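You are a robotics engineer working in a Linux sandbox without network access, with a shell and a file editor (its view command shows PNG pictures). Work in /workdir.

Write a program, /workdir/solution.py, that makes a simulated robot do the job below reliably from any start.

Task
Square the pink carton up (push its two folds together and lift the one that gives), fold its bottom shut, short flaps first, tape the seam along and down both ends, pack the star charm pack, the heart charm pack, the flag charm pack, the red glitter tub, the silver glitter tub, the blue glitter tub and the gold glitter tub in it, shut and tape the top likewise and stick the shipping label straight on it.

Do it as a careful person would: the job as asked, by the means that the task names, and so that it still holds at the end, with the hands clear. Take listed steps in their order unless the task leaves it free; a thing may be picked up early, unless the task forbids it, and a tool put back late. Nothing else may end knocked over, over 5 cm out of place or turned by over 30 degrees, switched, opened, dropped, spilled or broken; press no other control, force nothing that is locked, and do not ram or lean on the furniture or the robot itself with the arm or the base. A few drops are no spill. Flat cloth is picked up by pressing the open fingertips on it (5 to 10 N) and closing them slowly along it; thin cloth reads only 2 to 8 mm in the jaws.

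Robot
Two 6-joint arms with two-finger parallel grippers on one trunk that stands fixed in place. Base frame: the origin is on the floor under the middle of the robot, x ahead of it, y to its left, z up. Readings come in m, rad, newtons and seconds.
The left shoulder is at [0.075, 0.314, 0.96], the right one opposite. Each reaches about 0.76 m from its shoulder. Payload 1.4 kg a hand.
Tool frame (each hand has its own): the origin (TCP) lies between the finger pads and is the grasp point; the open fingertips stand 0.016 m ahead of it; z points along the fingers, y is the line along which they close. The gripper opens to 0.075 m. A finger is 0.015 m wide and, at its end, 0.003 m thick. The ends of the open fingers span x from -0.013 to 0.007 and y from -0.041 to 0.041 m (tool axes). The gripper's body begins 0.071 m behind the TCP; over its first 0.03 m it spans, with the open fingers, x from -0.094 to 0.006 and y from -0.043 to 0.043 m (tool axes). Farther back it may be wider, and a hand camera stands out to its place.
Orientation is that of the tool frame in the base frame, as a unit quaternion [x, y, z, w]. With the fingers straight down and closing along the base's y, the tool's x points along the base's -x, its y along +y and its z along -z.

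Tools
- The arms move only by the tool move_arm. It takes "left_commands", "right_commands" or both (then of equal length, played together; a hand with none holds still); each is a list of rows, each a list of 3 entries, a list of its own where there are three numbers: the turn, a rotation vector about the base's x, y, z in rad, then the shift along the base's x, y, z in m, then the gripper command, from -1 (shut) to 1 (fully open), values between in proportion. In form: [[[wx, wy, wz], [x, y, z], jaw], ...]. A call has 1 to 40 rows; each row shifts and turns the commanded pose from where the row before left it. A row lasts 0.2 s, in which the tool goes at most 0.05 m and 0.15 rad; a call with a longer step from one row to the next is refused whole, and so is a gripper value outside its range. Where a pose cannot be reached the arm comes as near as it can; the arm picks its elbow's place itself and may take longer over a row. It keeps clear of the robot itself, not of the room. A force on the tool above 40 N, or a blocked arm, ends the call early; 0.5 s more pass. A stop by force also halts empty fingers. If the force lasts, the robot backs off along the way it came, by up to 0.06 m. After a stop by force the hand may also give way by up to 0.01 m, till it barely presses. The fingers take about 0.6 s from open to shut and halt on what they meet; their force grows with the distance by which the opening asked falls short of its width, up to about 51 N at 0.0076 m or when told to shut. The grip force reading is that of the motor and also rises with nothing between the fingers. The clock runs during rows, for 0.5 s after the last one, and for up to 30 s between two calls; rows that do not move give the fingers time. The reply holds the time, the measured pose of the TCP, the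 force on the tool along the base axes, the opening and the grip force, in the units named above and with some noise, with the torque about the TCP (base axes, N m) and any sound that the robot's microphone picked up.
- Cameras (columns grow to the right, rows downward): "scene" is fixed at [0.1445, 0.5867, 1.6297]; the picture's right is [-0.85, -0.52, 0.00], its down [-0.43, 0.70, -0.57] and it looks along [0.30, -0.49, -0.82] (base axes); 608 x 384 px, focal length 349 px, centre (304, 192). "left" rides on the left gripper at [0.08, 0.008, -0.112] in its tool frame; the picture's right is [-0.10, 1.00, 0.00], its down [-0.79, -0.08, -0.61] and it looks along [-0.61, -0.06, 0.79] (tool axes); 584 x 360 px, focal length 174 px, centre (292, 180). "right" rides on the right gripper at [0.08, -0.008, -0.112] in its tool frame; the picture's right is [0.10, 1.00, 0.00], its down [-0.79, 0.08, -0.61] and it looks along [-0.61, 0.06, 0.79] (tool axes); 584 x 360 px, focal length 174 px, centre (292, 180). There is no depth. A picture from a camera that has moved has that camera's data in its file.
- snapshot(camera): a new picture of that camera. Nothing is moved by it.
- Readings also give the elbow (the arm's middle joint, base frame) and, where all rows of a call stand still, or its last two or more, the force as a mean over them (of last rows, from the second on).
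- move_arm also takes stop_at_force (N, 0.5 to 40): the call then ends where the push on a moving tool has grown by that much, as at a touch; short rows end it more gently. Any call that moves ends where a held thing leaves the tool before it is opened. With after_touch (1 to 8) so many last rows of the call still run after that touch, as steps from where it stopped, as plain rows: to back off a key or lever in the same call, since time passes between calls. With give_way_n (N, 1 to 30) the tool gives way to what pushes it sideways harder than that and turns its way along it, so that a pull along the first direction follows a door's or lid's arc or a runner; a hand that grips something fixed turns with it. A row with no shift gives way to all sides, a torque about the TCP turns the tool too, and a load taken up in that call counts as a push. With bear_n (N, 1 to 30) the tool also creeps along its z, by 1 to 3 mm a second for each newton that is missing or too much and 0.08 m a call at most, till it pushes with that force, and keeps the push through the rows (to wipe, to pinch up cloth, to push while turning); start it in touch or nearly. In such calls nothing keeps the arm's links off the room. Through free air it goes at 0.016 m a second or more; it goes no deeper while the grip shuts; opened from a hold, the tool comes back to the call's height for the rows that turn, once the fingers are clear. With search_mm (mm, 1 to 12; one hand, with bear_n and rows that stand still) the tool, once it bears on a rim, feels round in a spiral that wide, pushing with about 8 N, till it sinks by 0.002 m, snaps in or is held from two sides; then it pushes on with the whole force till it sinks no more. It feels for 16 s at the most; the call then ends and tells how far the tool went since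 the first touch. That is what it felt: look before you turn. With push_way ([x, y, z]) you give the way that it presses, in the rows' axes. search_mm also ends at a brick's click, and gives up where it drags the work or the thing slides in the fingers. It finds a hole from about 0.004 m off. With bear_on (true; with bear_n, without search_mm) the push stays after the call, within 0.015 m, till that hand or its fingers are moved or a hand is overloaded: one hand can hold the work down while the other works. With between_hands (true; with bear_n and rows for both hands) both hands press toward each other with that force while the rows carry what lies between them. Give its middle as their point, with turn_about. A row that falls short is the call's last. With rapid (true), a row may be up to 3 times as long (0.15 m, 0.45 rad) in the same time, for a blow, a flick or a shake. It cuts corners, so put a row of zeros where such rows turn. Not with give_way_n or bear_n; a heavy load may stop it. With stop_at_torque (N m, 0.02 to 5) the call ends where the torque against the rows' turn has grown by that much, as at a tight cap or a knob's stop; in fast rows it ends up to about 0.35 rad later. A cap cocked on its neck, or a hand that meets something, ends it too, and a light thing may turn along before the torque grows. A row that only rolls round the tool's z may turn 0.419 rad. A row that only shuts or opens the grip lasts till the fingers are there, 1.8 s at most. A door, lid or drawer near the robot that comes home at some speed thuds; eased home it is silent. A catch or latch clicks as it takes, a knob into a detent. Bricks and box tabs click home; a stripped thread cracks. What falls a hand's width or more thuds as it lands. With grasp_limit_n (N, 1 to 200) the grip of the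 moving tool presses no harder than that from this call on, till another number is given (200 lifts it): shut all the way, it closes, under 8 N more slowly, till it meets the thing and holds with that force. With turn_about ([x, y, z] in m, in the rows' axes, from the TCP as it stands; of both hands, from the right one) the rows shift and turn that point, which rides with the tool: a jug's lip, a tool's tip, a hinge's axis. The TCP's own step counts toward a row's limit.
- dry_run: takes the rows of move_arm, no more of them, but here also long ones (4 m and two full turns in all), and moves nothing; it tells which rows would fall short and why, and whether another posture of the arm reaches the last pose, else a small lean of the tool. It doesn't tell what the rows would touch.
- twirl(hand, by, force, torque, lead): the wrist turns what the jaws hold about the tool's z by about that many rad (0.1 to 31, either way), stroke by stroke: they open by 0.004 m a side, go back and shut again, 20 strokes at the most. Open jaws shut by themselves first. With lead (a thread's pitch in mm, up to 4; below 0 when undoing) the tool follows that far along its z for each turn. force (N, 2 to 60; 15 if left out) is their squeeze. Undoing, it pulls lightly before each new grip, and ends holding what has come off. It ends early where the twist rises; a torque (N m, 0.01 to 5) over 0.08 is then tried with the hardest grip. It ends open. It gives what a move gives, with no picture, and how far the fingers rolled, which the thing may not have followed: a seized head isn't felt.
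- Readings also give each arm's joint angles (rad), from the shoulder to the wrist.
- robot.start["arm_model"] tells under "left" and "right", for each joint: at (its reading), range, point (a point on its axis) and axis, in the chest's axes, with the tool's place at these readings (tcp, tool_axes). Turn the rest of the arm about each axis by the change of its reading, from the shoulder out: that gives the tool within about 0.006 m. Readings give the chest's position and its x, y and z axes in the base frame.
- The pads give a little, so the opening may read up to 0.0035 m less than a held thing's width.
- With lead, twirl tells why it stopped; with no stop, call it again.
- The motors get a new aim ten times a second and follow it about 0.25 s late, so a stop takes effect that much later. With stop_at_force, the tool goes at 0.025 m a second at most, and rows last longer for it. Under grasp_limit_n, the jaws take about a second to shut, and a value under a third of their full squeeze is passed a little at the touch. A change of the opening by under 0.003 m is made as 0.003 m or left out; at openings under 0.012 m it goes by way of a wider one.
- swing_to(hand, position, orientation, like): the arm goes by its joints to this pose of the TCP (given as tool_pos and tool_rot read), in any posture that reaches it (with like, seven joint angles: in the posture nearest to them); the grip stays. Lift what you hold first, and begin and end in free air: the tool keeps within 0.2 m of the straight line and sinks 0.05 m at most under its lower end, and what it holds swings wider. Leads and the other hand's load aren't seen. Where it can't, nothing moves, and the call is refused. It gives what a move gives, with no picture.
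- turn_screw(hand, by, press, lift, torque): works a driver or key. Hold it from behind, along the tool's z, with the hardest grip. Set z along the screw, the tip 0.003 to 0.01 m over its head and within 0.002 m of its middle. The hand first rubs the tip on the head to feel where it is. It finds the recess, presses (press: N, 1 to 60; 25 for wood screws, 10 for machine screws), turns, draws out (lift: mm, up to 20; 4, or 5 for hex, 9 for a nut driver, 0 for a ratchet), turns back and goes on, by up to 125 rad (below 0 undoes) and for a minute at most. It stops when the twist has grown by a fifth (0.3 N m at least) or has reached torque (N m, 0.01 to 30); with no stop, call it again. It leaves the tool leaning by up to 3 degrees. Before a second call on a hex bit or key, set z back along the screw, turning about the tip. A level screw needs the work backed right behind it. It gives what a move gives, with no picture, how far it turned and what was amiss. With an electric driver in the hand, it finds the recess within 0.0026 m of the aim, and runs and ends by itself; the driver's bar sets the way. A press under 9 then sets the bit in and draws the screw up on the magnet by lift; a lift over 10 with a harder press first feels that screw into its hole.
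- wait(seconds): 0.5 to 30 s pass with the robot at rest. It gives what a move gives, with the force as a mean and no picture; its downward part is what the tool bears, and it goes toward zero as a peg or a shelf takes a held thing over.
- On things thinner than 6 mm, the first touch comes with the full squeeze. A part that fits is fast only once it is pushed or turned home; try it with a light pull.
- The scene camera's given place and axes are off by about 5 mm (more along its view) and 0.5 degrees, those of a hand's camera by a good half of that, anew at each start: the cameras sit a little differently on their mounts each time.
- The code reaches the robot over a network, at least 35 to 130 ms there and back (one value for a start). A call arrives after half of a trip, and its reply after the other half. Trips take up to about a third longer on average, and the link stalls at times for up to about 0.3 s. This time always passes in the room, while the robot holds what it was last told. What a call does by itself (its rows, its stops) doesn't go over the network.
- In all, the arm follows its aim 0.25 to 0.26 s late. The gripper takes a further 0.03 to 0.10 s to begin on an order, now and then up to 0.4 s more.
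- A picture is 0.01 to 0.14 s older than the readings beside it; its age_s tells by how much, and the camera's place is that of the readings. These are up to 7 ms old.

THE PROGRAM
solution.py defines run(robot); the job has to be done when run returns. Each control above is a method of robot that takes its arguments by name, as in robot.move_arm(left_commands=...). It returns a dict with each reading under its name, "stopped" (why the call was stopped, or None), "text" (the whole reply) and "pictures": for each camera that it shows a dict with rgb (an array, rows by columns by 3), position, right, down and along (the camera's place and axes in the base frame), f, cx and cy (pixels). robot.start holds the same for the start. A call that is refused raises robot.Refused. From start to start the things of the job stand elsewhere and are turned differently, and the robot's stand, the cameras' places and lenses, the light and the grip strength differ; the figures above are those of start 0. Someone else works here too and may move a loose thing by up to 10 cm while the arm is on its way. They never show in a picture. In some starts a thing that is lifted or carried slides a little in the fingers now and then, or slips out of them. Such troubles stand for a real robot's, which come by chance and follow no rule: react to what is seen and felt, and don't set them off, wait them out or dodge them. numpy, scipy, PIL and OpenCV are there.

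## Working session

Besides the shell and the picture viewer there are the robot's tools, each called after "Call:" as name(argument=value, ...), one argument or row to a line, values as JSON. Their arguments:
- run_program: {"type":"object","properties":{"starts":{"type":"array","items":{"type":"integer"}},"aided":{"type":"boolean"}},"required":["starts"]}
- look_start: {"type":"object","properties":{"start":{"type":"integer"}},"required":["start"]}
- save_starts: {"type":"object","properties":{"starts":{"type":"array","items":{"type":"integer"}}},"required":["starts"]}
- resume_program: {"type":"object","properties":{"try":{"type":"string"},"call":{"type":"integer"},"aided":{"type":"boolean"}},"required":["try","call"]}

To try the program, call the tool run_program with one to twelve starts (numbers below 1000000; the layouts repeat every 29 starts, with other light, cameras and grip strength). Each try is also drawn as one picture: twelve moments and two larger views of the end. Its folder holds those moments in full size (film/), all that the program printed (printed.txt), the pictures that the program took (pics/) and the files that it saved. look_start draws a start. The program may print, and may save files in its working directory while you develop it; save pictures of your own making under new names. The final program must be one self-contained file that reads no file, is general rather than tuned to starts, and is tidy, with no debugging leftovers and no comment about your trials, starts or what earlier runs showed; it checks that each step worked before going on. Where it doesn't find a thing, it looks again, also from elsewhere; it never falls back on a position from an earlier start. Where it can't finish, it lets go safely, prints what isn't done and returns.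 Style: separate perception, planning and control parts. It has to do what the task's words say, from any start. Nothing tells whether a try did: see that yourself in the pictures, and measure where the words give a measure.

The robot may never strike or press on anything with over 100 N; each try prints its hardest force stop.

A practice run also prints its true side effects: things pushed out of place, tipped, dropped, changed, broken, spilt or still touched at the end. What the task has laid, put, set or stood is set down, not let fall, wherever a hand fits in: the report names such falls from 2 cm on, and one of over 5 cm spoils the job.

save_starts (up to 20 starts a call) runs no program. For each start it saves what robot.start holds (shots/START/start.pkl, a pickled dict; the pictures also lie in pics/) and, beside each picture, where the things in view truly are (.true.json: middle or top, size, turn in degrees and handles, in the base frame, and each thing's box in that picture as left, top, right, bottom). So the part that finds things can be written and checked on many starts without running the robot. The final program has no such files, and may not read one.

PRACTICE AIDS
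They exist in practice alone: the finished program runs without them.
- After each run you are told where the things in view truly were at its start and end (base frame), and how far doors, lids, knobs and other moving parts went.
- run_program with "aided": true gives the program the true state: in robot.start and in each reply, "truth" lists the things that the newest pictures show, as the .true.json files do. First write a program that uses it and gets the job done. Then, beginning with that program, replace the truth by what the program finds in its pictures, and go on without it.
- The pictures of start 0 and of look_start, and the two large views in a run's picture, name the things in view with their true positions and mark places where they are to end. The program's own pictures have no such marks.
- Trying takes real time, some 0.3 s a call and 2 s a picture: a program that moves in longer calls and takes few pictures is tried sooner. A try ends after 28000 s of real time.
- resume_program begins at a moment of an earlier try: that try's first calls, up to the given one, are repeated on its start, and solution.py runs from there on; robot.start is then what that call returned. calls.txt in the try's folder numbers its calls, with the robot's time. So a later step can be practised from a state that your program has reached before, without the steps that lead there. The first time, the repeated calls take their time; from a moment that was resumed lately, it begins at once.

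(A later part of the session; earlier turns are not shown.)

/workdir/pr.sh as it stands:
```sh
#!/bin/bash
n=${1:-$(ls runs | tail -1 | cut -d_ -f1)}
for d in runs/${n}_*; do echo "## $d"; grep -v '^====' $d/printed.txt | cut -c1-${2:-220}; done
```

Call:
run_program(
  starts=[6,10,19],
  aided=true,
)

```text
start 6: the program ran to its end; ended at 266 s after 192 calls; force stops 1, the hardest at 44 N; side effects: parcel right bottom is still touched; parcel left bottom is still touched; parcel back bottom is still touched; picture: runs/040_start6/film.png
truly, at the start (base frame, m): pink carton middle [0.425, -0.185, 0.742], turned -90.0 degrees; star charm pack middle [0.478, 0.131, 0.753], turned -69.0 degrees; pink carton inside top [0.38, -0.185, 0.818], turned -90.0 degrees; heart charm pack middle [0.355, 0.06, 0.753], turned -59.0 degrees; flag charm pack middle [0.457, -0.022, 0.753], turned -179.0 degrees; red glitter tub middle [0.265, -0.044, 0.758], turned -135.0 degrees; silver glitter tub middle [0.473, 0.048, 0.758], turned -3.0 degrees; blue glitter tub middle [0.278, 0.086, 0.758], turned 88.0 degrees; gold glitter tub middle [0.552, 0.169, 0.758], turned 70.0 degrees; shipping label middle [0.573, 0.07, 0.815], turned -90.0 degrees; pink carton left bottom flap middle [0.34, -0.15, 0.748], turned to 0.0 degrees (shut 90.0, open 0.0); pink carton front bottom flap middle [0.336, -0.185, 0.742], turned to 0.0 degrees (shut 90.0, open 0.0); pink carton left wall middle [0.425, -0.15, 0.748], turned to 2.0 degrees (shut 90.0, open 0.0); pink carton back bottom flap middle [0.336, -0.335, 0.751], turned to 0.0 degrees (shut 90.0, open 0.0); pink carton left top flap middle [0.51, -0.15, 0.748], turned to 0.0 degrees (shut 90.0, open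 0.0); pink carton back wall middle [0.425, -0.335, 0.751], turned to 178.0 degrees (shut 90.0, open 0.0)
truly, at the end (base frame, m): pink carton middle [0.556, -0.184, 0.863], turned 108.0 degrees; star charm pack middle [0.478, 0.131, 0.753], turned -69.0 degrees; heart charm pack middle [0.358, 0.14, 0.753], turned -59.0 degrees; flag charm pack middle [0.292, 0.209, 0.753], turned -146.0 degrees; red glitter tub middle [0.415, 0.182, 0.758], turned -75.0 degrees; silver glitter tub middle [0.478, 0.213, 0.758], turned 17.0 degrees; blue glitter tub middle [0.278, 0.086, 0.758], turned 88.0 degrees; gold glitter tub middle [0.552, 0.169, 0.758], turned 70.0 degrees; shipping label middle [0.573, 0.07, 0.815], turned -90.0 degrees; pink carton right bottom flap middle [0.444, -0.1, 0.932], turned to 57.2 degrees (shut 90.0, open 0.0); pink carton left bottom flap middle [0.519, -0.263, 0.945], turned to 26.9 degrees (shut 90.0, open 0.0); pink carton left wall middle [0.514, -0.281, 0.865], turned to 64.5 degrees (shut 90.0, open 0.0); pink carton back bottom flap middle [0.382, -0.173, 0.947], turned to -41.0 degrees (shut 90.0, open 0.0); pink carton right wall middle [0.446, -0.069, 0.865], turned to 64.5 degrees (shut 90.0, open 0.0); pink carton front bottom flap middle [0.565, -0.181, 0.951], turned to -10.4 degrees (shut 90.0, open 0.0); pink carton back wall middle [0.404, -0.166, 0.866], turned to 115.5 degrees (shut 90.0, open 0.0)
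truly, parts that move: pink carton left bottom flap turns from 90 (shut) to 0 (open) degrees: 0 at the start, 0 to 27 on the way, 26.9 at the end; pink carton front bottom flap turns from 90 (shut) to 0 (open) degrees: 0 at the start, -10.5 to 1.1 on the way, -10.4 at the end; pink carton left wall turns from 90 (shut) to 0 (open) degrees: 2 at the start, 2 to 135.1 on the way, 64.5 at the end; pink carton back bottom flap turns from 90 (shut) to 0 (open) degrees: 0 at the start, -41 to 0 on the way, -41 at the end; pink carton left top flap turns from 90 (shut) to 0 (open) degrees: 0 at the start, 0 to 0 on the way, -0 at the end; pink carton back wall turns from 90 (shut) to 0 (open) degrees: 178 at the start, 45 to 178 on the way, 115.5 at the end; pink carton back top flap turns from 90 (shut) to 0 (open) degrees: 0 at the start, 0 to 0 on the way, 0 at the end; pink carton front top flap turns from 90 (shut) to 0 (open) degrees: 0 at the start, 0 to 0 on the way, 0 at the end
                                                                                                                                                                                                                                                                                                                                                                                                                                                                                                                                                                                                                                                                                                                                                                                                                                                                                                                                                                                                                                                                                                                                                                                                                                                                                                                                                                                                                                                           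                                                                                                                                                                                                                                                                                                                                                                                                                                                                                                                                                                                                                                                                                                                                                                                                                                                                                                                                                                                                                                                                                                                                       .

start 10: the program ran to its end; ended at 259 s after 176 calls; force stops 1, the hardest at 46 N; side effects: parcel left is still touched; parcel left bottom is still touched; parcel right bottom is still touched; picture: runs/040_start10/film.png
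truly, at the start (base frame, m): pink carton middle [0.525, -0.135, 0.742], turned -90.0 degrees; star charm pack middle [0.608, 0.064, 0.753], turned 97.0 degrees; pink carton inside top [0.48, -0.135, 0.818], turned -90.0 degrees; heart charm pack middle [0.48, 0.141, 0.753], turned 152.0 degrees; flag charm pack middle [0.499, 0.049, 0.753], turned 60.0 degrees; red glitter tub middle [0.576, 0.169, 0.758], turned -143.0 degrees; silver glitter tub middle [0.391, 0.151, 0.758], turned -126.0 degrees; blue glitter tub middle [0.662, 0.222, 0.758], turned -32.0 degrees; gold glitter tub middle [0.388, 0.042, 0.758], turned 94.0 degrees; shipping label middle [0.673, 0.12, 0.815], turned -90.0 degrees; pink carton left bottom flap middle [0.44, -0.1, 0.748], turned to 0.0 degrees (shut 90.0, open 0.0); pink carton front bottom flap middle [0.436, -0.135, 0.742], turned to 0.0 degrees (shut 90.0, open 0.0); pink carton back bottom flap middle [0.436, -0.285, 0.751], turned to 0.0 degrees (shut 90.0, open 0.0); ball of twine middle [0.5, 0.35, 0.775], turned 40.0 degrees; pink carton left wall middle [0.525, -0.1, 0.748], turned to 2.0 degrees (shut 90.0, open 0.0); pink carton right bottom flap middle [0.44, -0.32, 0.744], turned to -0.0 degrees (shut 90.0, open 0.0)
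truly, at the end (base frame, m): pink carton middle [0.612, -0.177, 0.862], turned 104.0 degrees; silver glitter tub middle [0.391, 0.151, 0.758], turned -126.0 degrees; blue glitter tub middle [0.662, 0.222, 0.758], turned -32.0 degrees; shipping label middle [0.673, 0.12, 0.815], turned -90.0 degrees; pink carton right bottom flap middle [0.509, -0.096, 0.929], turned to 62.6 degrees (shut 90.0, open 0.0); pink carton left bottom flap middle [0.566, -0.26, 0.944], turned to 30.9 degrees (shut 90.0, open 0.0); pink carton left wall middle [0.562, -0.28, 0.864], turned to 71.4 degrees (shut 90.0, open 0.0); pink carton back bottom flap middle [0.442, -0.17, 0.95], turned to -31.6 degrees (shut 90.0, open 0.0); pink carton front bottom flap middle [0.62, -0.175, 0.95], turned to -8.6 degrees (shut 90.0, open 0.0); pink carton right wall middle [0.51, -0.062, 0.864], turned to 71.4 degrees (shut 90.0, open 0.0); pink carton back wall middle [0.459, -0.165, 0.866], turned to 108.6 degrees (shut 90.0, open 0.0); pink carton left top flap middle [0.559, -0.283, 0.78], turned to -3.4 degrees (shut 90.0, open 0.0); pink carton right top flap middle [0.508, -0.064, 0.779], turned to 0.9 degrees (shut 90.0, open 0.0); pink carton back top flap middle [0.456, -0.166, 0.778], turned to -1.6 degrees (shut 90.0, open 0.0); carton leaflet middle [0.764, -0.23, 0.887], turned -90.0 degrees; label feeder middle [0.711, 0.12, 0.777], turned -90.0 degrees
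truly, parts that move: pink carton left bottom flap turns from 90 (shut) to 0 (open) degrees: 0 at the start, 0 to 30.9 on the way, 30.9 at the end; pink carton front bottom flap turns from 90 (shut) to 0 (open) degrees: 0 at the start, -8.6 to 1 on the way, -8.6 at the end; pink carton back bottom flap turns from 90 (shut) to 0 (open) degrees: 0 at the start, -38.1 to 0 on the way, -31.6 at the end; pink carton left wall turns from 90 (shut) to 0 (open) degrees: 2 at the start, 2 to 135.1 on the way, 71.4 at the end; pink carton right bottom flap turns from 90 (shut) to 0 (open) degrees: -0 at the start, -0 to 62.6 on the way, 62.6 at the end; pink carton right wall turns from 90 (shut) to 0 (open) degrees: 2 at the start, 2 to 135.1 on the way, 71.4 at the end; pink carton back wall turns from 90 (shut) to 0 (open) degrees: 178 at the start, 45 to 178 on the way, 108.6 at the end; pink carton left top flap turns from 90 (shut) to 0 (open) degrees: 0 at the start, -3.4 to 0 on the way, -3.4 at the end
                                                                                                                                                                                                                                                                                                                                                                                                                                                                                                                                                                                                                                                                                                                                                                                                                                                                                                                                                                                                                                                                                                                                                                                                                                                                                                                                                                                                                                     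                                                                                                                                                                                                                                                                                                                                                                                                                                                                                                                                                                                                                                                                                                                                                                                                                                                                                                                                                                                                                                                                                                                                                             .

start 19: the program ran to its end; ended at 273 s after 191 calls; force stops 1, the hardest at 45 N; side effects: parcel left bottom is still touched; parcel right bottom is still touched; picture: runs/040_start19/film.png
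truly, at the start (base frame, m): pink carton middle [0.522, -0.22, 0.742], turned -83.0 degrees; star charm pack middle [0.531, -0.045, 0.753], turned 22.0 degrees; pink carton inside top [0.477, -0.225, 0.818], turned -83.0 degrees; heart charm pack middle [0.522, 0.032, 0.753], turned 82.0 degrees; flag charm pack middle [0.6, 0.128, 0.753], turned 34.0 degrees; red glitter tub middle [0.361, -0.125, 0.758], turned 173.0 degrees; silver glitter tub middle [0.445, -0.056, 0.758], turned 117.0 degrees; blue glitter tub middle [0.426, 0.108, 0.758], turned -66.0 degrees; gold glitter tub middle [0.41, 0.025, 0.758], turned -115.0 degrees; shipping label middle [0.685, 0.062, 0.815], turned -101.0 degrees; pink carton left bottom flap middle [0.433, -0.195, 0.748], turned to 0.0 degrees (shut 90.0, open 0.0); pink carton front bottom flap middle [0.433, -0.231, 0.742], turned to 0.0 degrees (shut 90.0, open 0.0); pink carton left wall middle [0.518, -0.185, 0.748], turned to 2.0 degrees (shut 90.0, open 0.0); pink carton back bottom flap middle [0.451, -0.379, 0.751], turned to 0.0 degrees (shut 90.0, open 0.0); pink carton back wall middle [0.539, -0.369, 0.751], turned to 178.0 degrees (shut 90.0, open 0.0); ball of twine middle [0.5, 0.25, 0.775], turned 40.0 degrees
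truly, at the end (base frame, m): pink carton middle [0.607, -0.189, 0.862], turned 102.0 degrees; star charm pack middle [0.397, 0.199, 0.753], turned 43.0 degrees; heart charm pack middle [0.517, 0.092, 0.753], turned 142.0 degrees; flag charm pack middle [0.6, 0.128, 0.753], turned 34.0 degrees; red glitter tub middle [0.395, 0.292, 0.758], turned 152.0 degrees; silver glitter tub middle [0.484, 0.154, 0.758], turned 116.0 degrees; blue glitter tub middle [0.426, 0.108, 0.758], turned -66.0 degrees; gold glitter tub middle [0.41, 0.025, 0.758], turned -115.0 degrees; shipping label middle [0.685, 0.062, 0.815], turned -101.0 degrees; pink carton right bottom flap middle [0.506, -0.106, 0.929], turned to 63.3 degrees (shut 90.0, open 0.0); pink carton left bottom flap middle [0.557, -0.27, 0.943], turned to 32.4 degrees (shut 90.0, open 0.0); pink carton left wall middle [0.553, -0.291, 0.864], turned to 72.0 degrees (shut 90.0, open 0.0); pink carton back bottom flap middle [0.437, -0.178, 0.95], turned to -31.4 degrees (shut 90.0, open 0.0); pink carton front bottom flap middle [0.615, -0.187, 0.95], turned to -8.8 degrees (shut 90.0, open 0.0); pink carton right wall middle [0.508, -0.072, 0.864], turned to 72.0 degrees (shut 90.0, open 0.0); pink carton back wall middle [0.454, -0.175, 0.866], turned to 107.9 degrees (shut 90.0, open 0.0)
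truly, parts that move: pink carton left bottom flap turns from 90 (shut) to 0 (open) degrees: 0 at the start, 0 to 32.4 on the way, 32.4 at the end; pink carton front bottom flap turns from 90 (shut) to 0 (open) degrees: 0 at the start, -8.8 to 1 on the way, -8.8 at the end; pink carton left wall turns from 90 (shut) to 0 (open) degrees: 2 at the start, 2 to 135.1 on the way, 72 at the end; pink carton back bottom flap turns from 90 (shut) to 0 (open) degrees: 0 at the start, -38.6 to 0 on the way, -31.4 at the end; pink carton back wall turns from 90 (shut) to 0 (open) degrees: 178 at the start, 45 to 178 on the way, 107.9 at the end; pink carton back top flap turns from 90 (shut) to 0 (open) degrees: 0 at the start, 0 to 0 on the way, 0 at the end; pink carton front top flap turns from 90 (shut) to 0 (open) degrees: 0 at the start, 0 to 0 on the way, 0 at the end; pink carton left top flap turns from 90 (shut) to 0 (open) degrees: 0 at the start, 0 to 0 on the way, -0 at the end
                                                                                                                                                                                                                                                                                                                                                                                                                                                                                                                                                                                                                                                                                                                                                                                                                                                                                                                                                                                                                                                                                                                                                                                                                                                                                                                                                                                                                                                           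                                                                                                                                                                                                                                                                                                                                                                                                                                                                                                                                                                                                                                                                                                                                                                                                                                                                                                                                                                                                                                                                                                                                       .
```

```bash
cd /workdir; grep -v '^====' runs/040_start6/printed.txt | cut -c1-230 | grep -v descend
```

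```text
   carton [0] (419,-171) y-90 l88 f(0,0,0,0) a1.00 n85  | 
   shipping label [0, 0, 0] (570,71) s0.97 None
== 1 find the things: t=84.8 call 45
   gun [21] (449,-574,769) y10 d(7,1,0)(0,0,1) a0.73 n62 err(5,2,0) 0.4
[93] grip:28 r(398,-600,763) e(0,0,0) F(4,-4,4) w22 | 
[94] take:141 r(401,-604,797) e(3,-4,-6) F(0,0,-7) w22 | 
[97] put:150 r(265,-717,776) e(-3,3,2) F(-1,0,-2) w22 | 
[99] put:152 r(269,-717,764) e(0,3,2) F(1,-4,6) w22 | 
[100] put:155 r(267,-718,765) e(-1,2,2) F(-1,5,4) w22 | 
[101] let_go:34 r(268,-719,764) e(-1,1,2) F(-2,6,2) w60 | 
[102] let_go:35 r(267,-723,829) e(3,-2,-3) F(1,0,-2) w60 | 
   gun [22] (318,-687,769) y15 d(2,2,0)(0,0,0) a0.60 n53 err(6,1,0) -0.2
== 2 lay the gun aside: t=103.4 call 60
   heart charm pack [23] (353,60) s0.95 err(-2,0) 0 z0.753 t0
[114] grip:28 l(355,60,762) e(2,0,-1) F(-1,1,3) w48 | 
[115] take:63 l(357,58,806) e(5,-5,-5) F(2,-1,-3) w48 | 
[120] let_go:34 l(352,139,763) e(-1,-1,0) F(1,0,2) w74 | 
[121] let_go:35 l(354,142,829) e(3,-2,-4) F(0,0,-1) w74 | 
   heart charm pack [24] (356,140) s0.95 err(-2,0) 0 z0.753 t0
   silver glitter tub [25] (472,48) s0.94 err(-1,0) 0 z0.758 t0
[129] grip:28 l(472,47,760) e(0,-1,-3) F(6,-2,2) w39 | 
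[130] take:63 l(474,48,804) e(0,-2,-7) F(1,-1,-2) w39 | 
[137] let_go:34 l(474,214,763) e(1,-1,0) F(-4,1,0) w64 | 
[138] let_go:35 l(475,217,829) e(1,-2,-4) F(0,-1,-2) w64 | 
   silver glitter tub [26] (477,215) s0.97 err(-1,2) 0 z0.758 t0
   flag charm pack [27] (453,-27) s0.71 err(-4,-5) 17 z0.753 t0
   flag charm pack [28] (452,-28) s0.71 err(-5,-6) 20 z0.753 t0
[148] grip:28 l(454,-30,763) e(2,-2,1) F(1,-1,2) w50 | 
[149] take:63 l(454,-29,808) e(3,-4,-4) F(2,-2,-2) w50 | 
[156] let_go:34 l(291,201,761) e(-2,1,-2) F(0,-1,3) w74 | 
[157] let_go:35 l(294,201,830) e(3,-2,-3) F(0,0,-2) w74 | 
   flag charm pack [29] (289,208) s0.77 err(-3,-1) 0 z0.753 t0
   red glitter tub [30] (264,-47) s0.91 err(-1,-3) 0 z0.758 t0
[165] grip:28 l(266,-50,763) e(2,-3,1) F(0,2,4) w38 | 
[166] take:63 l(267,-51,808) e(5,-6,-3) F(0,0,-2) w38 | 
[172] let_go:34 l(411,185,761) e(-2,0,-1) F(5,-1,-2) w64 | 
[173] let_go:35 l(413,183,829) e(4,-2,-3) F(1,0,-2) w64 | 
   red glitter tub [31] (409,180) s0.95 err(-6,-2) 0 z0.758 t0
== 3 make room: t=174.6 call 123
[176] square:20 l(410,185,830) e(1,0,-3) F(0,0,-2) w0 r(301,-420,981) e(1,0,1) F(3,-1,1) w50 | 
   carton [32, 33, 34] (422,-184) y-90 l88 f(1,3,0,5) a0.88 n221 err(-3,1,0) 0.2 | C(425,-185,742) y-90 t0 bw=178
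[180] square:23 l(428,-52,775) e(0,-1,2) F(-1,0,2) w0 r(407,-453,789) e(-1,0,2) F(-1,1,2) w50 | 
[181] square:24 l(427,-55,751) e(-1,-4,7) F(-2,6,10) w0 r(408,-450,767) e(-1,2,9) F(-3,-2,14) w49 | 
[183] square:28 l(427,-56,752) e(0,-1,1) F(2,1,9) w0 r(409,-439,768) e(1,-11,1) F(-2,-10,12) w50 | 
[184] square:29 l(427,-56,752) e(0,-1,1) F(-2,10,8) w0 r(409,-424,770) e(0,4,3) F(0,-6,1) w50 | 
[185] square:33 l(426,-57,752) e(-1,-1,-1) F(4,18,8) w0 r(409,-424,769) e(1,0,-1) F(2,-20,0) w51 | 
[186] square:36 l(425,-58,752) e(-2,-2,-1) F(-1,20,6) w0 r(414,-421,792) e(5,-1,-5) F(1,-20,0) w51 | 
[187] square:36 l(425,-57,752) e(-2,-1,-1) F(0,10,9) w0 r(414,-408,834) e(5,-5,-6) F(1,-10,0) w50 | 
[189] square:36 l(426,-57,752) e(-1,-1,0) F(2,2,8) w0 r(411,-340,884) e(-1,-3,-4) F(4,-6,0) w50 | 
[190] square:36 l(426,-58,752) e(-1,-2,0) F(-4,6,10) w0 r(409,-267,890) e(-5,6,4) F(4,-4,3) w50 | 
[191] square:36 l(426,-57,752) e(-1,-1,0) F(0,4,8) w0 r(412,-250,886) e(-2,0,-1) F(3,-5,2) w50 | 
[192] square:37 r(411,-237,877) e(-2,-6,-6) F(4,-4,1) w50 | 
[193] square:39 l(431,23,833) e(4,-1,1) F(3,-2,-1) w0 | 
[195] square:40 r(403,-177,853) e(-12,-9,5) F(-3,-18,27) w50 | 
[197] square:41 r(420,-319,923) e(6,-1,-1) F(-4,2,0) w50 | 
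   carton [35, 36, 37] (431,-182) y-90 l12 f(-2,1,10,2) a0.84 n199 err(0,0,0) 0.1 | C(431,-182,742) y-90 t0 bw=102 lw=78 rw=78
== 4 square the carton up: t=201.3 call 147
   carton [38, 39] (430,-182) y-91 l12 f(-3,4,8,4) a0.68 n107 err(-1,0,0) -0.5 | C(431,-182,742) y-90 t0 bw=102 lw=78 rw=78
[206] stand:50 r(328,-218,891) e(-3,-4,-4) F(0,1,1) w75 | 
[208] stand:51 r(339,-208,938) e(10,6,9) F(1,0,-2) w3 | 
[210] grip:28 r(339,-208,938) e(10,6,9) F(1,0,-2) w3 | 
[211] stand:56 r(331,-213,1029) e(2,1,-1) F(0,0,-4) w3 | 
[216] stand:57 r(352,-174,1026) e(-6,-3,-2) F(4,2,2) w3 | 
[219] stand:58 r(335,-172,984) e(5,1,5) F(0,2,9) w3 | 
[220] let_go:34 r(332,-174,983) e(2,-1,4) F(0,0,2) w38 | 
[221] let_go:35 r(321,-172,1017) e(2,1,-1) F(0,-1,-2) w38 | 
   carton [40, 41, 42] (430,-170) y-86 l10 f(3,-14,-1,2) a0.79 n192 err(2,0,1) -0.6 | C(505,-177,866) y95 t90 bbf=-17 bw=100 rw=80
== 5 stand it bottom up: t=226.9 call 163
[235] ramp_down:68 r(415,-41,1013) e(-1,0,1) F(0,-1,2) w0 | 
[236] ramp_down:70 r(418,-61,1001) e(4,3,4) F(2,2,4) w0 | 
[237] ramp_down:70 r(418,-73,999) e(5,9,9) F(1,2,6) w0 | 
[238] ramp_down:70 r(418,-92,990) e(7,6,11) F(1,0,8) w0 | 
[239] ramp_down:70 r(406,-118,956) e(-4,-8,-7) F(2,1,4) w0 | 
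[240] ramp_down:72 r(417,-62,1030) e(3,3,2) F(-4,-2,-3) w0 | 
[247] ramp_down:68 r(430,-299,1014) e(-3,-1,1) F(0,0,1) w0 | 
[248] ramp_down:70 r(436,-275,997) e(1,2,-2) F(-1,0,-1) w0 | 
[249] ramp_down:70 r(439,-259,992) e(2,-1,1) F(-4,-2,-2) w0 | 
[250] ramp_down:70 r(437,-243,981) e(-1,-1,1) F(0,0,1) w0 | 
[250] ramp_down:70 r(438,-232,966) e(-1,-2,1) F(-4,-4,0) w0 | 
[252] ramp_down:72 r(438,-275,1029) e(3,0,0) F(0,0,-2) w0 | 
   carton [43, 44, 45] (428,-196) y-84 l13 f(6,-12,30,7) a0.79 n168 err(1,2,1) 0.1 | C(503,-207,866) y96 t90 bbf=-18 bw=104 rbf=26 rw=76
[259] fold_short_flaps:85 l(432,-92,989) e(-2,2,-1) F(0,0,0) w0 r(439,-326,993) e(-4,1,1) F(2,-1,1) w0 | 
[260] fold_short_flaps:88 l(432,-109,979) e(0,0,-1) F(-5,7,-1) w0 r(449,-307,992) e(4,0,2) F(3,-2,4) w0 | 
[261] fold_short_flaps:88 l(435,-111,982) e(2,-1,1) F(-6,7,-2) w0 r(452,-291,986) e(5,-1,1) F(3,-2,3) w0 | 
[262] fold_short_flaps:88 l(434,-117,977) e(3,2,4) F(-5,9,1) w0 r(452,-279,979) e(3,-4,3) F(0,-5,4) w0 | 
[263] fold_short_flaps:88 l(437,-125,968) e(7,6,7) F(-4,13,8) w0 r(451,-271,963) e(1,-8,1) F(0,-7,5) w0 | 
[263] fold_short_flaps:88 l(447,-128,961) e(18,10,13) F(-2,15,21) w0 r(448,-272,944) e(-3,-16,-3) F(-1,-12,8) w0 | 
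[264] fold_short_flaps:88 l(452,-130,950) e(24,11,17) F(0,19,26) w0 r(455,-271,935) e(4,-18,2) F(-3,-18,13) w0 | 
      ! {'stopped': 'stopped in row 1 (left hand): the force on the tool passed its limit at 44 N (the readings are from after the stop); the commanded pose is now the measured o
[266] fold_short_flaps:88 l(461,-126,958) e(0,0,0) F(-3,7,10) w0 r(455,-281,924) e(0,0,0) F(-4,-6,-1) w0 | 
TROUBLE fold the bottom's short flaps : the arm was stopped: stopped in row 1 (left hand): the force on the tool passed its limit at 44 N (the readings are from after the stop); the commanded pose is now the measured one @ ['fold_
C(556,-184,863) y108 t88 bbf=-41 fbf=-10 lbf=27 lw=64 rbf=57 rw=64
                                                                                                                                                                                                                                      
```

View /workdir/runs/040_start6/film.png

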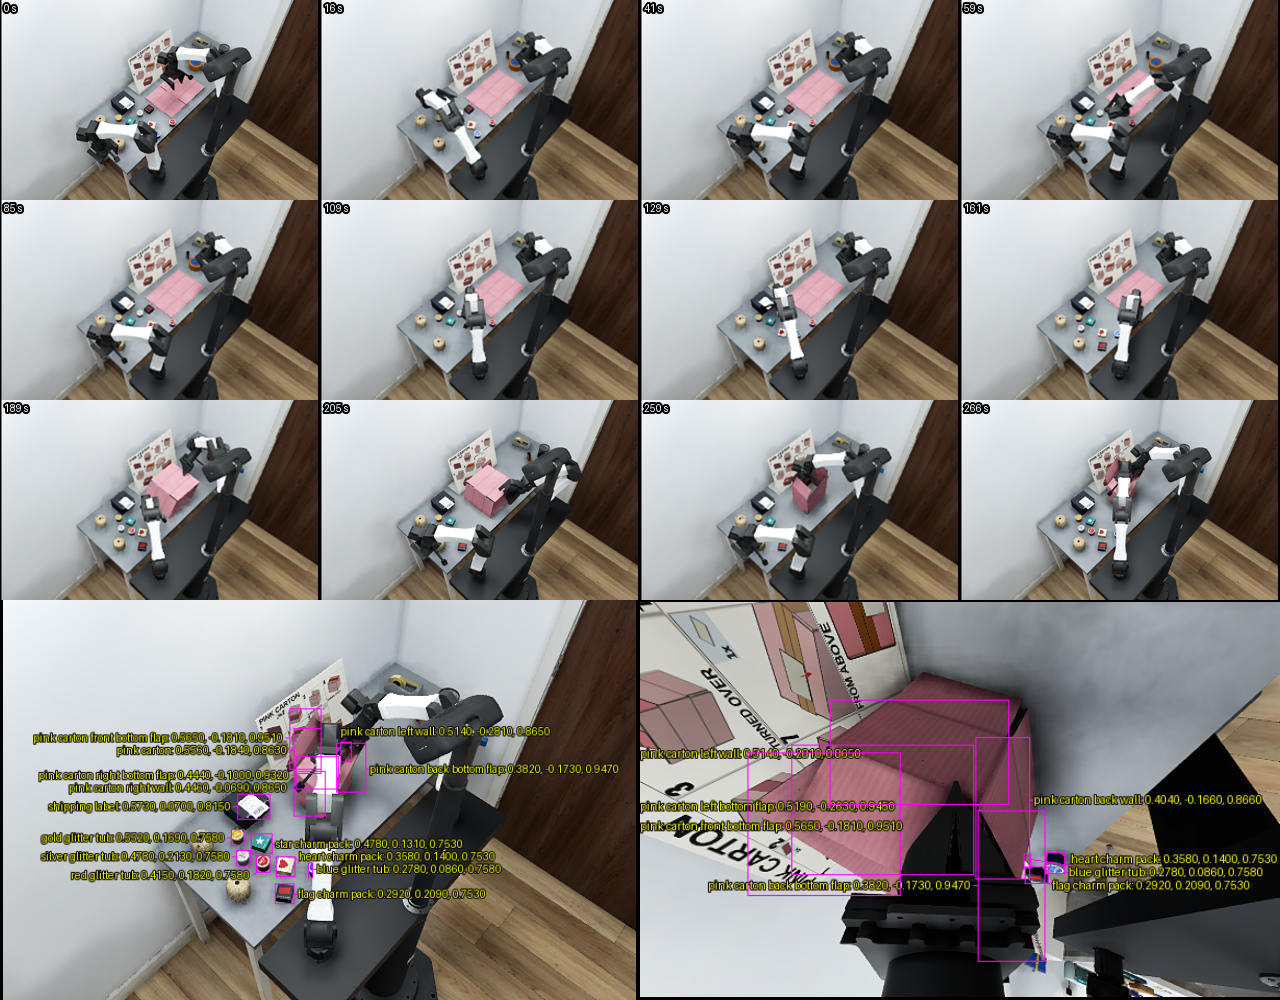

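```bash
cd /workdir; for s in 6 10 19; do ls -l --time-style=+%T runs/040_start$s/ck_* runs/040_start$s/film.png runs/040_start$s/printed.txt | awk '{print $6,$7}' | xargs; done; ls -l --time-style=+%T runs/039*/data.pkl | awk '{print $6}' | xargs; ls -l --time-style=+%T src/survey_solution.py runs/039_start0 | head; for s in 10 19; do grep -v '^====' runs/040_start$s/printed.txt | cut -c1-230 | grep -v 'descend\|let_go\|take:\|put:\|square:' | head -60; done
```

```text
19:35:19 runs/040_start6/ck_01_84.80.pkl 19:36:00 runs/040_start6/ck_02_103.40.pkl 19:38:18 runs/040_start6/ck_03_174.60.pkl 19:39:30 runs/040_start6/ck_04_201.30.pkl 19:40:37 runs/040_start6/ck_05_226.90.pkl 00:00:00 runs/040_start6/film.png 19:41:59 runs/040_start6/printed.txt
19:35:24 runs/040_start10/ck_01_88.70.pkl 19:36:06 runs/040_start10/ck_02_108.40.pkl 19:37:49 runs/040_start10/ck_03_162.60.pkl 19:38:55 runs/040_start10/ck_04_190.90.pkl 19:40:10 runs/040_start10/ck_05_217.50.pkl 00:00:00 runs/040_start10/film.png 19:41:40 runs/040_start10/printed.txt
19:35:24 runs/040_start19/ck_01_85.70.pkl 19:36:05 runs/040_start19/ck_02_104.30.pkl 19:38:34 runs/040_start19/ck_03_178.10.pkl 19:39:52 runs/040_start19/ck_04_206.00.pkl 19:40:58 runs/040_start19/ck_05_232.30.pkl 00:00:00 runs/040_start19/film.png 19:42:26 runs/040_start19/printed.txt
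18:50:42 18:50:03 18:50:41 18:51:18 18:50:41 18:49:57 18:49:53 18:51:29 18:51:26 18:50:40 18:51:33 18:49:57
-rw-r--r-- 1 agent agent 1574 19:23:23 src/survey_solution.py

runs/039_start0:
total 14096
-rw-r--r-- 1 agent agent      782 00:00:00 calls.txt
-rw-r--r-- 1 agent agent 12765634 18:50:42 data.pkl
drwxr-xr-x 2 agent agent     4096 18:50:53 film
-rw-r--r-- 1 agent agent  1645075 00:00:00 film.png
drwxr-xr-x 2 agent agent     4096 18:50:39 pics
-rw-r--r-- 1 agent agent        5 18:50:42 printed.txt
   carton [0] (526,-138) y-90 l88 f(0,0,0,0) a0.86 n101  | 
   shipping label [0, 0, 0] (669,120) s0.98 None
== 1 find the things: t=88.7 call 45
   gun [21] (545,-525,769) y10 d(3,-1,0)(0,0,0) a0.74 n64 err(1,1,0) -0.3
[97] grip:28 r(496,-553,762) e(2,-1,-1) F(-2,2,2) w22 | 
   gun [22] (427,-641,769) y26 d(1,0,0)(0,0,1) a0.68 n58 err(0,1,0) -0.4
== 2 lay the gun aside: t=108.4 call 60
   heart charm pack [23] (477,141) s0.98 err(-3,0) 1 z0.753 t0
[119] grip:28 l(480,141,762) e(3,0,-1) F(-4,2,1) w48 | 
   heart charm pack [24] (480,185) s0.97 err(-3,-2) 0 z0.753 t0
   flag charm pack [25] (496,50) s0.83 err(-3,1) 0 z0.753 t0
[135] grip:28 l(498,50,762) e(2,0,-1) F(-7,4,3) w48 | 
   flag charm pack [26] (406,246) s0.86 err(-3,0) 0 z0.753 t0
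   gold glitter tub [27] (385,43) s0.93 err(-3,1) 0 z0.758 t0
[152] grip:28 l(387,42,762) e(2,-1,-1) F(-4,2,4) w38 | 
   gold glitter tub [28] (539,242) s0.95 err(-3,-3) 0 z0.758 t0
== 3 make room: t=162.6 call 106
   carton [29, 30, 31] (522,-133) y-90 l88 f(0,5,1,4) a0.93 n251 err(-3,2,0) 0.2 | C(525,-135,742) y-90 t0 bw=178
   carton [32, 33, 34] (532,-141) y-90 l10 f(-2,-1,15,1) a0.89 n234 err(-1,1,0) -0.4 | C(533,-142,742) y-90 t0 bw=100 lw=80 rw=80
== 4 square the carton up: t=190.9 call 130
   carton [35, 36] (533,-141) y-91 l10 f(-1,-2,16,2) a0.82 n158 err(0,1,0) -0.5 | C(533,-142,742) y-90 t0 bw=100 lw=80 rw=80
[196] stand:50 r(429,-172,894) e(-2,-4,0) F(-4,-1,0) w75 | 
[198] stand:51 r(439,-165,937) e(10,3,7) F(1,-1,-3) w3 | 
[199] grip:28 r(439,-165,937) e(10,3,7) F(2,1,-2) w3 | 
[201] stand:56 r(431,-167,1028) e(2,1,-2) F(0,0,-3) w3 | 
[206] stand:57 r(410,-174,1024) e(-6,-3,-4) F(5,2,1) w3 | 
[209] stand:58 r(392,-174,983) e(4,-1,4) F(1,0,8) w3 | 
   carton [37, 38, 39] (490,-173) y-85 l8 f(3,-19,1,1) a0.85 n257 err(1,1,1) 0.1 | C(565,-178,866) y95 t90 bbf=-17 bw=98 lw=82 rw=82
== 5 stand it bottom up: t=217.5 call 146
[226] ramp_down:68 r(472,-46,1012) e(-1,-1,0) F(0,0,2) w0 | 
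[227] ramp_down:70 r(474,-61,1000) e(2,5,3) F(2,3,6) w0 | 
[228] ramp_down:70 r(477,-78,998) e(6,7,8) F(2,2,7) w0 | 
[229] ramp_down:70 r(476,-99,987) e(6,2,8) F(-2,-2,10) w0 | 
[230] ramp_down:70 r(467,-120,956) e(-2,-7,-7) F(0,0,5) w0 | 
[232] ramp_down:72 r(474,-64,1031) e(3,3,4) F(-5,-2,-1) w0 | 
[239] ramp_down:68 r(490,-302,1009) e(-4,-1,-4) F(5,2,2) w0 | 
[240] ramp_down:70 r(498,-279,1000) e(2,-1,2) F(-6,-2,-3) w0 | 
[240] ramp_down:70 r(497,-261,992) e(0,-1,0) F(-6,-3,-1) w0 | 
[241] ramp_down:70 r(497,-245,982) e(-1,-1,2) F(-3,-1,0) w0 | 
[242] ramp_down:70 r(499,-231,965) e(0,1,0) F(-5,-3,-2) w0 | 
[244] ramp_down:72 r(498,-277,1028) e(3,1,0) F(0,1,-1) w0 | 
   carton [40, 41, 42] (490,-198) y-84 l10 f(4,-19,18,4) a0.80 n246 err(0,0,1) -0.4 | C(567,-203,866) y96 t90 bbf=-17 bw=100 lw=80 rbf=26 rw=80
[252] fold_short_flaps:85 l(495,-75,984) e(-3,5,-8) F(0,0,1) w0 r(497,-331,987) e(-8,1,-4) F(5,-2,1) w0 | 
[252] fold_short_flaps:88 l(499,-100,986) e(2,-3,0) F(-6,6,-2) w0 r(509,-307,990) e(2,1,0) F(6,-2,1) w0 | 
[253] fold_short_flaps:88 l(499,-105,984) e(2,0,1) F(-7,8,-2) w0 r(512,-293,989) e(4,-2,4) F(3,-3,5) w0 | 
[254] fold_short_flaps:88 l(498,-117,974) e(2,4,1) F(-6,8,-1) w0 r(510,-280,977) e(1,-4,2) F(4,-4,4) w0 | 
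[255] fold_short_flaps:88 l(501,-123,963) e(6,9,3) F(-4,11,9) w0 r(507,-272,962) e(-2,-8,0) F(1,-7,5) w0 | 
[256] fold_short_flaps:88 l(507,-125,959) e(12,13,11) F(-1,11,18) w0 r(508,-271,948) e(-2,-14,1) F(-1,-12,6) w0 | 
[257] fold_short_flaps:88 l(516,-128,953) e(21,14,20) F(1,15,22) w0 r(517,-271,935) e(7,-17,2) F(-2,-17,10) w0 | 
[258] fold_short_flaps:88 l(515,-128,942) e(20,13,24) F(1,18,26) w0 r(517,-274,924) e(7,-20,5) F(-5,-21,18) w0 | 
      ! {'stopped': 'stopped in row 2 (left hand): the force on the tool passed its limit at 46 N (the readings are from after the stop); the commanded pose is now the measured o
[259] fold_short_flaps:88 l(525,-124,953) e(0,0,0) F(-6,10,7) w0 r(520,-283,924) e(0,0,0) F(-8,-7,10) w0 | 
TROUBLE fold the bottom's short flaps : the arm was stopped: stopped in row 2 (left hand): the force on the tool passed its limit at 46 N (the readings are from after the stop); the commanded pose is now the measured one @ ['fold_
C(612,-177,862) y104 t88 bbf=-32 bw=109 fbf=-9 lbf=31 ltf=-3 lw=71 rbf=62 rw=71
                                                                                                                                                                                                                                      
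   carton [0] (507,-224) y-83 l88 f(0,0,0,0) a0.98 n96  | 
   shipping label [0, 0, 0] (678,63) s0.98 None
== 1 find the things: t=85.7 call 45
   gun [21] (534,-579,769) y6 d(3,-1,0)(0,0,0) a0.69 n59 err(2,0,0) 0.6
[94] grip:28 r(482,-601,761) e(1,0,-2) F(5,-4,2) w22 | 
   gun [22] (418,-694,769) y10 d(3,0,0)(0,0,0) a0.56 n49 err(4,-1,0) 0.3
== 2 lay the gun aside: t=104.3 call 60
   heart charm pack [23] (521,34) s0.98 err(-1,2) 0 z0.753 t0
[116] grip:28 l(522,33,760) e(1,-1,-2) F(-3,2,1) w49 | 
   heart charm pack [24] (514,92) s0.97 err(-3,0) 0 z0.753 t0
   star charm pack [25] (528,-42) s0.96 err(-3,3) 0 z0.753 t0
[133] grip:28 l(530,-44,764) e(2,-2,2) F(-2,1,2) w49 | 
   star charm pack [26] (393,201) s0.96 err(-4,2) 0 z0.753 t0
   silver glitter tub [27] (443,-54) s0.93 err(-2,2) 0 z0.758 t0
[151] grip:28 l(443,-53,759) e(0,1,-3) F(6,-7,1) w39 | 
   silver glitter tub [28] (481,154) s0.98 err(-3,0) 0 z0.758 t0
   red glitter tub [29] (359,-125) s0.87 err(-2,0) 0 z0.758 t0
[167] grip:28 l(360,-126,761) e(1,-1,-1) F(-1,1,3) w39 | 
   red glitter tub [30] (392,292) s0.92 err(-3,0) 0 z0.758 t0
== 3 make room: t=178.1 call 121
   carton [31, 32, 33] (519,-221) y-83 l88 f(0,5,0,4) a0.91 n245 err(-3,-1,0) 0.2 | C(522,-220,742) y-83 t0 bw=178
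   carton [34, 35, 36] (529,-231) y-83 l9 f(-1,3,7,5) a0.83 n207 err(-2,0,0) 0.6 | C(531,-231,742) y-84 t0 bw=99 lw=81 rw=81
== 4 square the carton up: t=206.0 call 145
   carton [37, 38] (528,-228) y-84 l9 f(-2,5,7,3) a0.79 n121 err(-3,3,0) 0.5 | C(531,-231,742) y-84 t0 bw=99 lw=81 rw=81
[211] stand:50 r(427,-268,891) e(-5,-2,-3) F(-3,1,1) w75 | 
[213] stand:51 r(444,-265,942) e(14,2,12) F(0,0,-2) w3 | 
[214] grip:28 r(444,-265,942) e(13,1,12) F(1,0,-2) w3 | 
[216] stand:56 r(432,-266,1029) e(2,0,-1) F(1,0,-4) w3 | 
[221] stand:57 r(410,-174,1025) e(-6,-4,-4) F(4,2,1) w3 | 
[224] stand:58 r(390,-173,982) e(2,0,3) F(-1,0,5) w3 | 
   carton [39, 40, 41] (486,-177) y-86 l8 f(5,-18,-3,6) a0.79 n198 err(0,2,1) 0.4 | C(562,-184,866) y94 t90 bbf=-17 bw=98 rw=82
== 5 stand it bottom up: t=232.3 call 161
[241] ramp_down:68 r(468,-49,1009) e(-2,-1,-2) F(2,1,2) w0 | 
[242] ramp_down:70 r(474,-68,1001) e(5,3,4) F(3,2,4) w0 | 
[243] ramp_down:70 r(473,-81,999) e(5,8,8) F(3,4,6) w0 | 
[244] ramp_down:70 r(473,-100,990) e(6,5,11) F(0,0,11) w0 | 
[245] ramp_down:70 r(462,-124,955) e(-4,-7,-8) F(1,2,3) w0 | 
[246] ramp_down:72 r(473,-70,1032) e(4,2,4) F(-4,-2,-2) w0 | 
[253] ramp_down:68 r(486,-299,1014) e(-3,0,1) F(0,0,2) w0 | 
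[254] ramp_down:70 r(491,-284,1000) e(1,-1,1) F(1,0,1) w0 | 
[255] ramp_down:70 r(491,-265,991) e(-1,0,-1) F(0,0,2) w0 | 
[256] ramp_down:70 r(493,-249,979) e(1,0,-2) F(-5,-2,-2) w0 | 
[256] ramp_down:70 r(494,-237,965) e(1,0,0) F(-4,-3,-1) w0 | 
[258] ramp_down:72 r(494,-283,1026) e(4,0,-2) F(2,1,-2) w0 | 
   carton [42, 43, 44] (486,-205) y-85 l13 f(5,-18,18,6) a0.79 n193 err(0,2,1) 0.7 | C(562,-217,866) y94 t90 bbf=-17 bw=103 rbf=27 rw=77
[265] fold_short_flaps:85 l(494,-86,986) e(-3,3,-6) F(-1,2,-2) w0 r(493,-337,989) e(-4,1,-3) F(4,-2,2) w0 | 
[266] fold_short_flaps:88 l(496,-109,992) e(2,-3,6) F(-5,5,-2) w0 r(502,-316,989) e(1,0,-1) F(5,-1,2) w0 | 
[267] fold_short_flaps:88 l(494,-115,987) e(1,-1,4) F(-4,5,-1) w0 r(506,-302,988) e(3,-3,3) F(4,-2,5) w0 | 
[268] fold_short_flaps:88 l(495,-127,975) e(4,2,2) F(-5,8,1) w0 r(506,-288,977) e(2,-4,2) F(4,-4,4) w0 | 
[269] fold_short_flaps:88 l(495,-132,966) e(6,7,6) F(2,3,9) w0 r(504,-280,963) e(-2,-8,1) F(-4,-6,5) w0 | 
[270] fold_short_flaps:88 l(504,-136,960) e(15,11,13) F(-2,13,13) w0 r(505,-279,948) e(-2,-14,0) F(-3,-12,8) w0 | 
[271] fold_short_flaps:88 l(510,-138,954) e(22,12,21) F(2,17,21) w0 r(514,-280,937) e(6,-17,4) F(-4,-16,12) w0 | 
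[272] fold_short_flaps:88 l(512,-139,942) e(24,11,24) F(1,19,29) w0 r(516,-280,927) e(8,-18,8) F(-7,-20,24) w0 | 
      ! {'stopped': 'stopped in row 1 (right hand): the force on the tool passed its limit at 45 N (the readings are from after the stop); the commanded pose is now the measured 
[273] fold_short_flaps:88 l(523,-136,955) e(0,0,0) F(-6,9,7) w0 r(522,-290,930) e(0,0,0) F(-6,-6,7) w0 | 
TROUBLE fold the bottom's short flaps : the arm was stopped: stopped in row 1 (right hand): the force on the tool passed its limit at 45 N (the readings are from after the stop); the commanded pose is now the measured one @ ['fold
C(607,-189,862) y102 t88 bbf=-31 fbf=-9 lbf=32 lw=72 rbf=63 rw=72
                                                                                                                                                                                                                                      
```

```bash
cd /workdir; ./pr.sh 023 260 | head -40; ./pr.sh 022 260 | head -40; grep -n "def " src/exp.py src/exp2.py src/exp3.py src/exp4.py
```

```text
## runs/023_start6
resumed True
{'c': array([ 0.4609, -0.1387]), 'yaw': -93.0, 'shear': -4.799999999999997, 'rim': 0.917}
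[120.0] ready  l(479,-75,964) e(1,0,3) F(0,0,2) P(3,-4,-8) r(452,-237,977) e(-12,1,-12) F(1,0,1) P(-1,-2,16) | C[0.536, -0.149, 0.866] y87 t90 bbf=-18 bw=95 fbf=-2 lbf=35 lw=85 rbf=72 rw=85
[122.0] at60   l(479,-80,944) e(1,0,-1) F(3,-2,2) P(0,0,1) r(470,-207,965) e(2,-1,4) F(-2,-2,7) P(-1,-1,9) | C[0.543, -0.138, 0.866] y89 t90 bbf=-18 bw=96 fbf=-4 lbf=49 lw=84 rbf=73 rw=84
[123.7] at90   l(477,-82,935) e(-1,1,3) F(1,1,2) P(2,-2,-2) r(475,-195,936) e(5,2,3) F(-2,-1,8) P(-3,-2,7) | C[0.551, -0.135, 0.865] y88 t90 bbf=-18 bw=93 fbf=-2 lbf=84 lw=87 rbf=80 rw=87
[125.3] at120  l(478,-82,904) e(0,-3,2) F(0,0,2) P(4,-2,-5) r(464,-197,901) e(-5,3,-3) F(0,4,4) P(-3,-5,13) | C[0.548, -0.136, 0.866] y88 t90 bbf=-18 bw=93 fbf=-2 lbf=127 lw=87 rbf=108 rw=87
[127.0] at142  l(481,-71,882) e(1,-4,0) F(4,-6,2) P(1,1,-2) r(466,-212,884) e(-1,1,0) F(0,3,3) P(-2,-5,10) | C[0.548, -0.136, 0.866] y88 t90 bw=93 fbf=-2 lbf=150 lw=87 rbf=130 rw=87
[128.8] back   l(485,-57,980) e(4,-1,-2) F(1,0,-3) P(-4,3,5) r(465,-223,973) e(0,1,-12) F(0,1,-2) P(-6,-3,21) | C[0.547, -0.137, 0.866] y88 t90 bbf=-18 bw=93 fbf=-2 lbf=94 lw=87 rbf=74 rw=87
                                                                                                                                                                                                                                                                    
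## runs/022_start6
resumed True
{'c': array([ 0.4455, -0.2225]), 'yaw': -87.0, 'shear': -8.700000000000003, 'rim': 0.917}
[80.3] ready  r(426,-132,995) e(-4,-2,-7) F(5,1,0) P(-2,-3,8) | C[0.521, -0.23, 0.866] y93 t90 bbf=-14 bw=99 fbf=-2 lbf=26 rbf=31 rw=81
[83.1] near60 r(428,-159,966) e(1,2,4) F(1,2,4) P(-3,-6,7) | C[0.521, -0.235, 0.866] y93 t90 bbf=-14 bw=99 fbf=-2 lbf=26 rbf=57 rw=81
[84.7] near80 r(429,-166,947) e(4,6,5) F(-1,3,8) P(-2,-7,3) | C[0.518, -0.252, 0.866] y94 t90 bbf=-16 bw=99 fbf=-2 lbf=26 rbf=67 rw=81
[86.8] near100 r(435,-167,927) e(9,4,7) F(-2,2,9) P(-5,-9,2) | C[0.518, -0.254, 0.866] y92 t90 bbf=-18 bw=92 fbf=-1 lbf=26 rbf=99 rw=88
[88.6] near120 r(415,-181,894) e(-12,-15,-8) F(-3,-2,2) P(-5,-1,13) | C[0.512, -0.244, 0.866] y91 t90 bbf=-18 btf=1 bw=93 fbf=-1 rbf=127 rw=87
[90.4] near135 r(425,-161,888) e(-3,-1,0) F(-2,-1,4) P(-1,0,7) | C[0.519, -0.221, 0.866] y90 t90 bbf=-18 bw=92 fbf=-1 rbf=130 rw=88
[92.7] back   r(430,-172,1004) e(4,-1,-4) F(1,0,-2) P(-6,-5,12) | C[0.522, -0.218, 0.866] y89 t90 bbf=-18 bw=92 fbf=-1 lbf=23 lw=88 rbf=72 rw=88
[99.4] ready  r(437,-315,1005) e(-4,2,-3) F(-1,-2,2) P(2,-3,-2) | C[0.522, -0.218, 0.866] y89 t90 bbf=-18 bw=92 fbf=-1 lbf=23 lw=88 rbf=72
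[102.3] far60  r(444,-274,965) e(1,1,1) F(-2,0,5) P(4,-5,-8) | C[0.524, -0.218, 0.866] y91 t90 bbf=-18 bw=94 fbf=-1 lbf=58 lw=86 rbf=72
[104.0] far80  r(444,-267,946) e(2,-3,3) F(-1,-3,6) P(2,-2,-9) | C[0.525, -0.195, 0.866] y91 t90 bbf=-18 bw=93 fbf=-2 lbf=65 lw=87 rbf=72
[106.2] far100 r(450,-268,927) e(8,-4,8) F(0,-3,16) P(2,4,-13) | C[0.529, -0.161, 0.866] y92 t90 bbf=-18 bw=93 fbf=-2 ftf=9 lbf=64 lw=87 rbf=72
[108.0] far120 r(460,-272,915) e(18,-2,13) F(-4,-1,28) P(1,2,-21) | C[0.543, -0.16, 0.863] y92 t89 bbf=-18 bw=93 fbf=-2 ftf=19 lbf=58 lw=87 rbf=72
STOP stopped in row 2 (right hand): the force on the tool passed its limit at 48 N (the reading []
STOP stopped in row 6 (right hand): the force on the tool passed its limit at 45 N (the reading []
[110.9] far135 r(469,-285,925) e(0,0,0) F(-6,0,16) P(0,0,0) | C[0.545, -0.168, 0.869] y93 t89 bbf=-18 bw=93 fbf=-2 ftf=18 lbf=65 lw=87 rbf=72
[113.3] back   r(439,-260,995) e(-3,5,-14) F(1,0,-2) P(-4,6,17) | C[0.536, -0.149, 0.866] y87 t90 bbf=-18 bw=95 fbf=-2 lbf=35 lw=85 rbf=72 rw=85
[113.3] end    l(285,7,1013) e(0,0,0) F(0,0,0) P(0,0,0) r(439,-260,995) e(-3,5,-14) F(1,0,-2) P(-4,6,17) | C[0.536, -0.149, 0.866] y87 t90 bbf=-18 bw=95 fbf=-2 lbf=35 lw=85 rbf=72
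                                                                                                                                                                                                                                                                    
src/exp.py:2:def flat_frame(g):
src/exp.py:5:def square(g,xl=-0.02,top=145):
src/exp.py:8:    def R(y,z,roll=35,yaw=12,pitch=25): return C@tip([xl,y,z],at=(-0.008,-W/2),yaw=yaw,pitch=pitch,roll=roll)
src/exp.py:17:    def at(a):
src/exp.py:37:def tube_frame(g):
src/exp.py:40:def stand_up(g,place,phi=0,be=50,al=15):
src/exp.py:59:def flap(p,n,a,s=0,t=0,out=0):
src/exp.py:63:def walls(g):
src/exp.py:67:def hold_flap(g,hand,p,n,a=-25,al=25,t=0):
src/exp.py:68:    def P(a0,s,out=0):
src/exp.py:74:def stand_up2(g,place,phi=-90,be=50):
src/exp.py:89:def press(p,n,a,s,t,R,out=0.0):
src/exp.py:93:def leaning(n,lean,side):
src/exp.py:96:def fold_pair(g,WL,WR,top,s=0.052,side=(25,15),t=(0.02,0.01)):
src/exp2.py:4:    def __init__(s,c,yaw,shear=0,rim=0.917): s.c,s.yaw,s.shear,s.rim=np.array(c[:2],float),yaw,shear,rim
src/exp2.py:5:    def but(s,**k): return Box(**{**dict(c=s.c,yaw=s.yaw,shear=s.shear,rim=s.rim),**k})
src/exp2.py:6:    def frame(s): return frame([*s.c,s.rim],rot(Z,s.yaw*D))
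src/exp2.py:7:    def flap(s,side,a=0):
src/exp2.py:11:def box_solids(b,top=0.078,flare=0.03):
src/exp2.py:13:def true_box(g):
src/exp2.py:20:def grip_pose(F,hand,s=0.055,t=0,al=25):
src/exp2.py:24:def press(F,R,s,t,out=0.0):
src/exp2.py:28:def stroke(g,b,side,a0,a1,t,pitch,roll,s=0.058,F=4):
src/exp2.py:38:def ramp_pose(b,side,a,R,ell,t=0,out=0,width=0.075):
src/exp2.py:46:def ramp_fold(g,b,side,top,pitch=14,t=0.01,a0=0,hand='right',lean=20):
src/exp2.py:57:def box_near(g,yaw):
src/exp2.py:60:def press2(F,R,s,t,out=0.0):
src/exp2.py:63:def overbend(g,b,start,top=140,lean=(33,25),side=(28,12),t=(0.025,0.01),s=0.062):
src/exp2.py:74:def turn_box(g,b,goal,a=-18):
src/exp2.py:81:def shut_long(g,b,tl=-0.04,tr=0.04):
src/exp2.py:95:def inner(b,h,y=-0.028,lean=22):
src/exp2.py:97:def spread(g,b,w=0.066):
src/exp2.py:102:def flap_push(b,side,a,s=0.06,k=0.017): return -b.flap(side,a)[:3,1]*k*(0.4*a+4.2)/s
src/exp2.py:103:def long_left(g,b,top=55,t=-0.02):
src/exp2.py:112:def shut_long(g,b,t=-0.02):
src/exp2.py:121:def gp(b,side,a,s=0.05,al=45,t=0.085,back=0):
src/exp2.py:124:def steer(g,b,goal):
src/exp2.py:127:def grip_fold(g,b,h,top,a0=0):
src/exp2.py:133:def let_flaps(g,b):
src/exp2.py:135:def watch(g): g.move(left=g.way('left',eye([0.42,-0.15,0.88],0.40,yaw=-60,pitch=50)))
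src/exp2.py:136:def known(g,b): return b if 'fake' in os.getcwd() else box_near(g,b.yaw)
src/exp2.py:137:def carry(g,h,b,goal,a,lift=0.012):
src/exp2.py:140:def unhand(g,h,b,a):
src/exp2.py:142:def PR(b): return {'left':tool([0,0,0],yaw=b.yaw-55,pitch=36)[:3,:3],'right':tool([0,0,0],yaw=b.yaw,pitch=15,roll=35)[:3,:3]}
src/exp2.py:143:def press_down(g,b,h,a0,t=-0.03,s=0.058):
src/exp3.py:2:def take_over(g,b,t=-0.07):
src/exp3.py:8:def fetch(g,b,gam=15):
src/exp3.py:13:def seam_path(b,drop=0.05,r=0.010,th0=76,th1=36):
src/exp3.py:20:def gun_leg(g,b,s,z,th,a=0,F=0):
src/exp3.py:24:def gun_load(g): return np.column_stack([apply(inv(g.memo['GT']),GUN[:,:3]),GUN[:,3]])
src/exp3.py:25:def gun_state(g,b):
src/exp4.py:2:def gun_back(g,G=None):
src/exp4.py:7:def pinch_R(yaw):
src/exp4.py:9:def tip_on(p,n,R):
src/exp4.py:11:def tumble(g,E,height,inset=0.025,F=6):
src/exp4.py:14:    def at(x,z,out=0,f=0,down=0): return {h:(tip_on(apply(E,[x,SIDE[h]*(SHORT/2+0.002+out),z]),SIDE[h]*ey,R[h]),-SIDE[h]*ey*f-down*Z) for h in HANDS}
src/exp4.py:21:def pinch_lift(g,b,F=14):
src/exp4.py:23:    def at(x,z,out=0,f=0): return {h:(tip_on(apply(B,[x,SIDE[h]*(SHORT/2+0.002+out),z]),SIDE[h]*ey,R[h]),-SIDE[h]*ey*f) for h in HANDS}
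```

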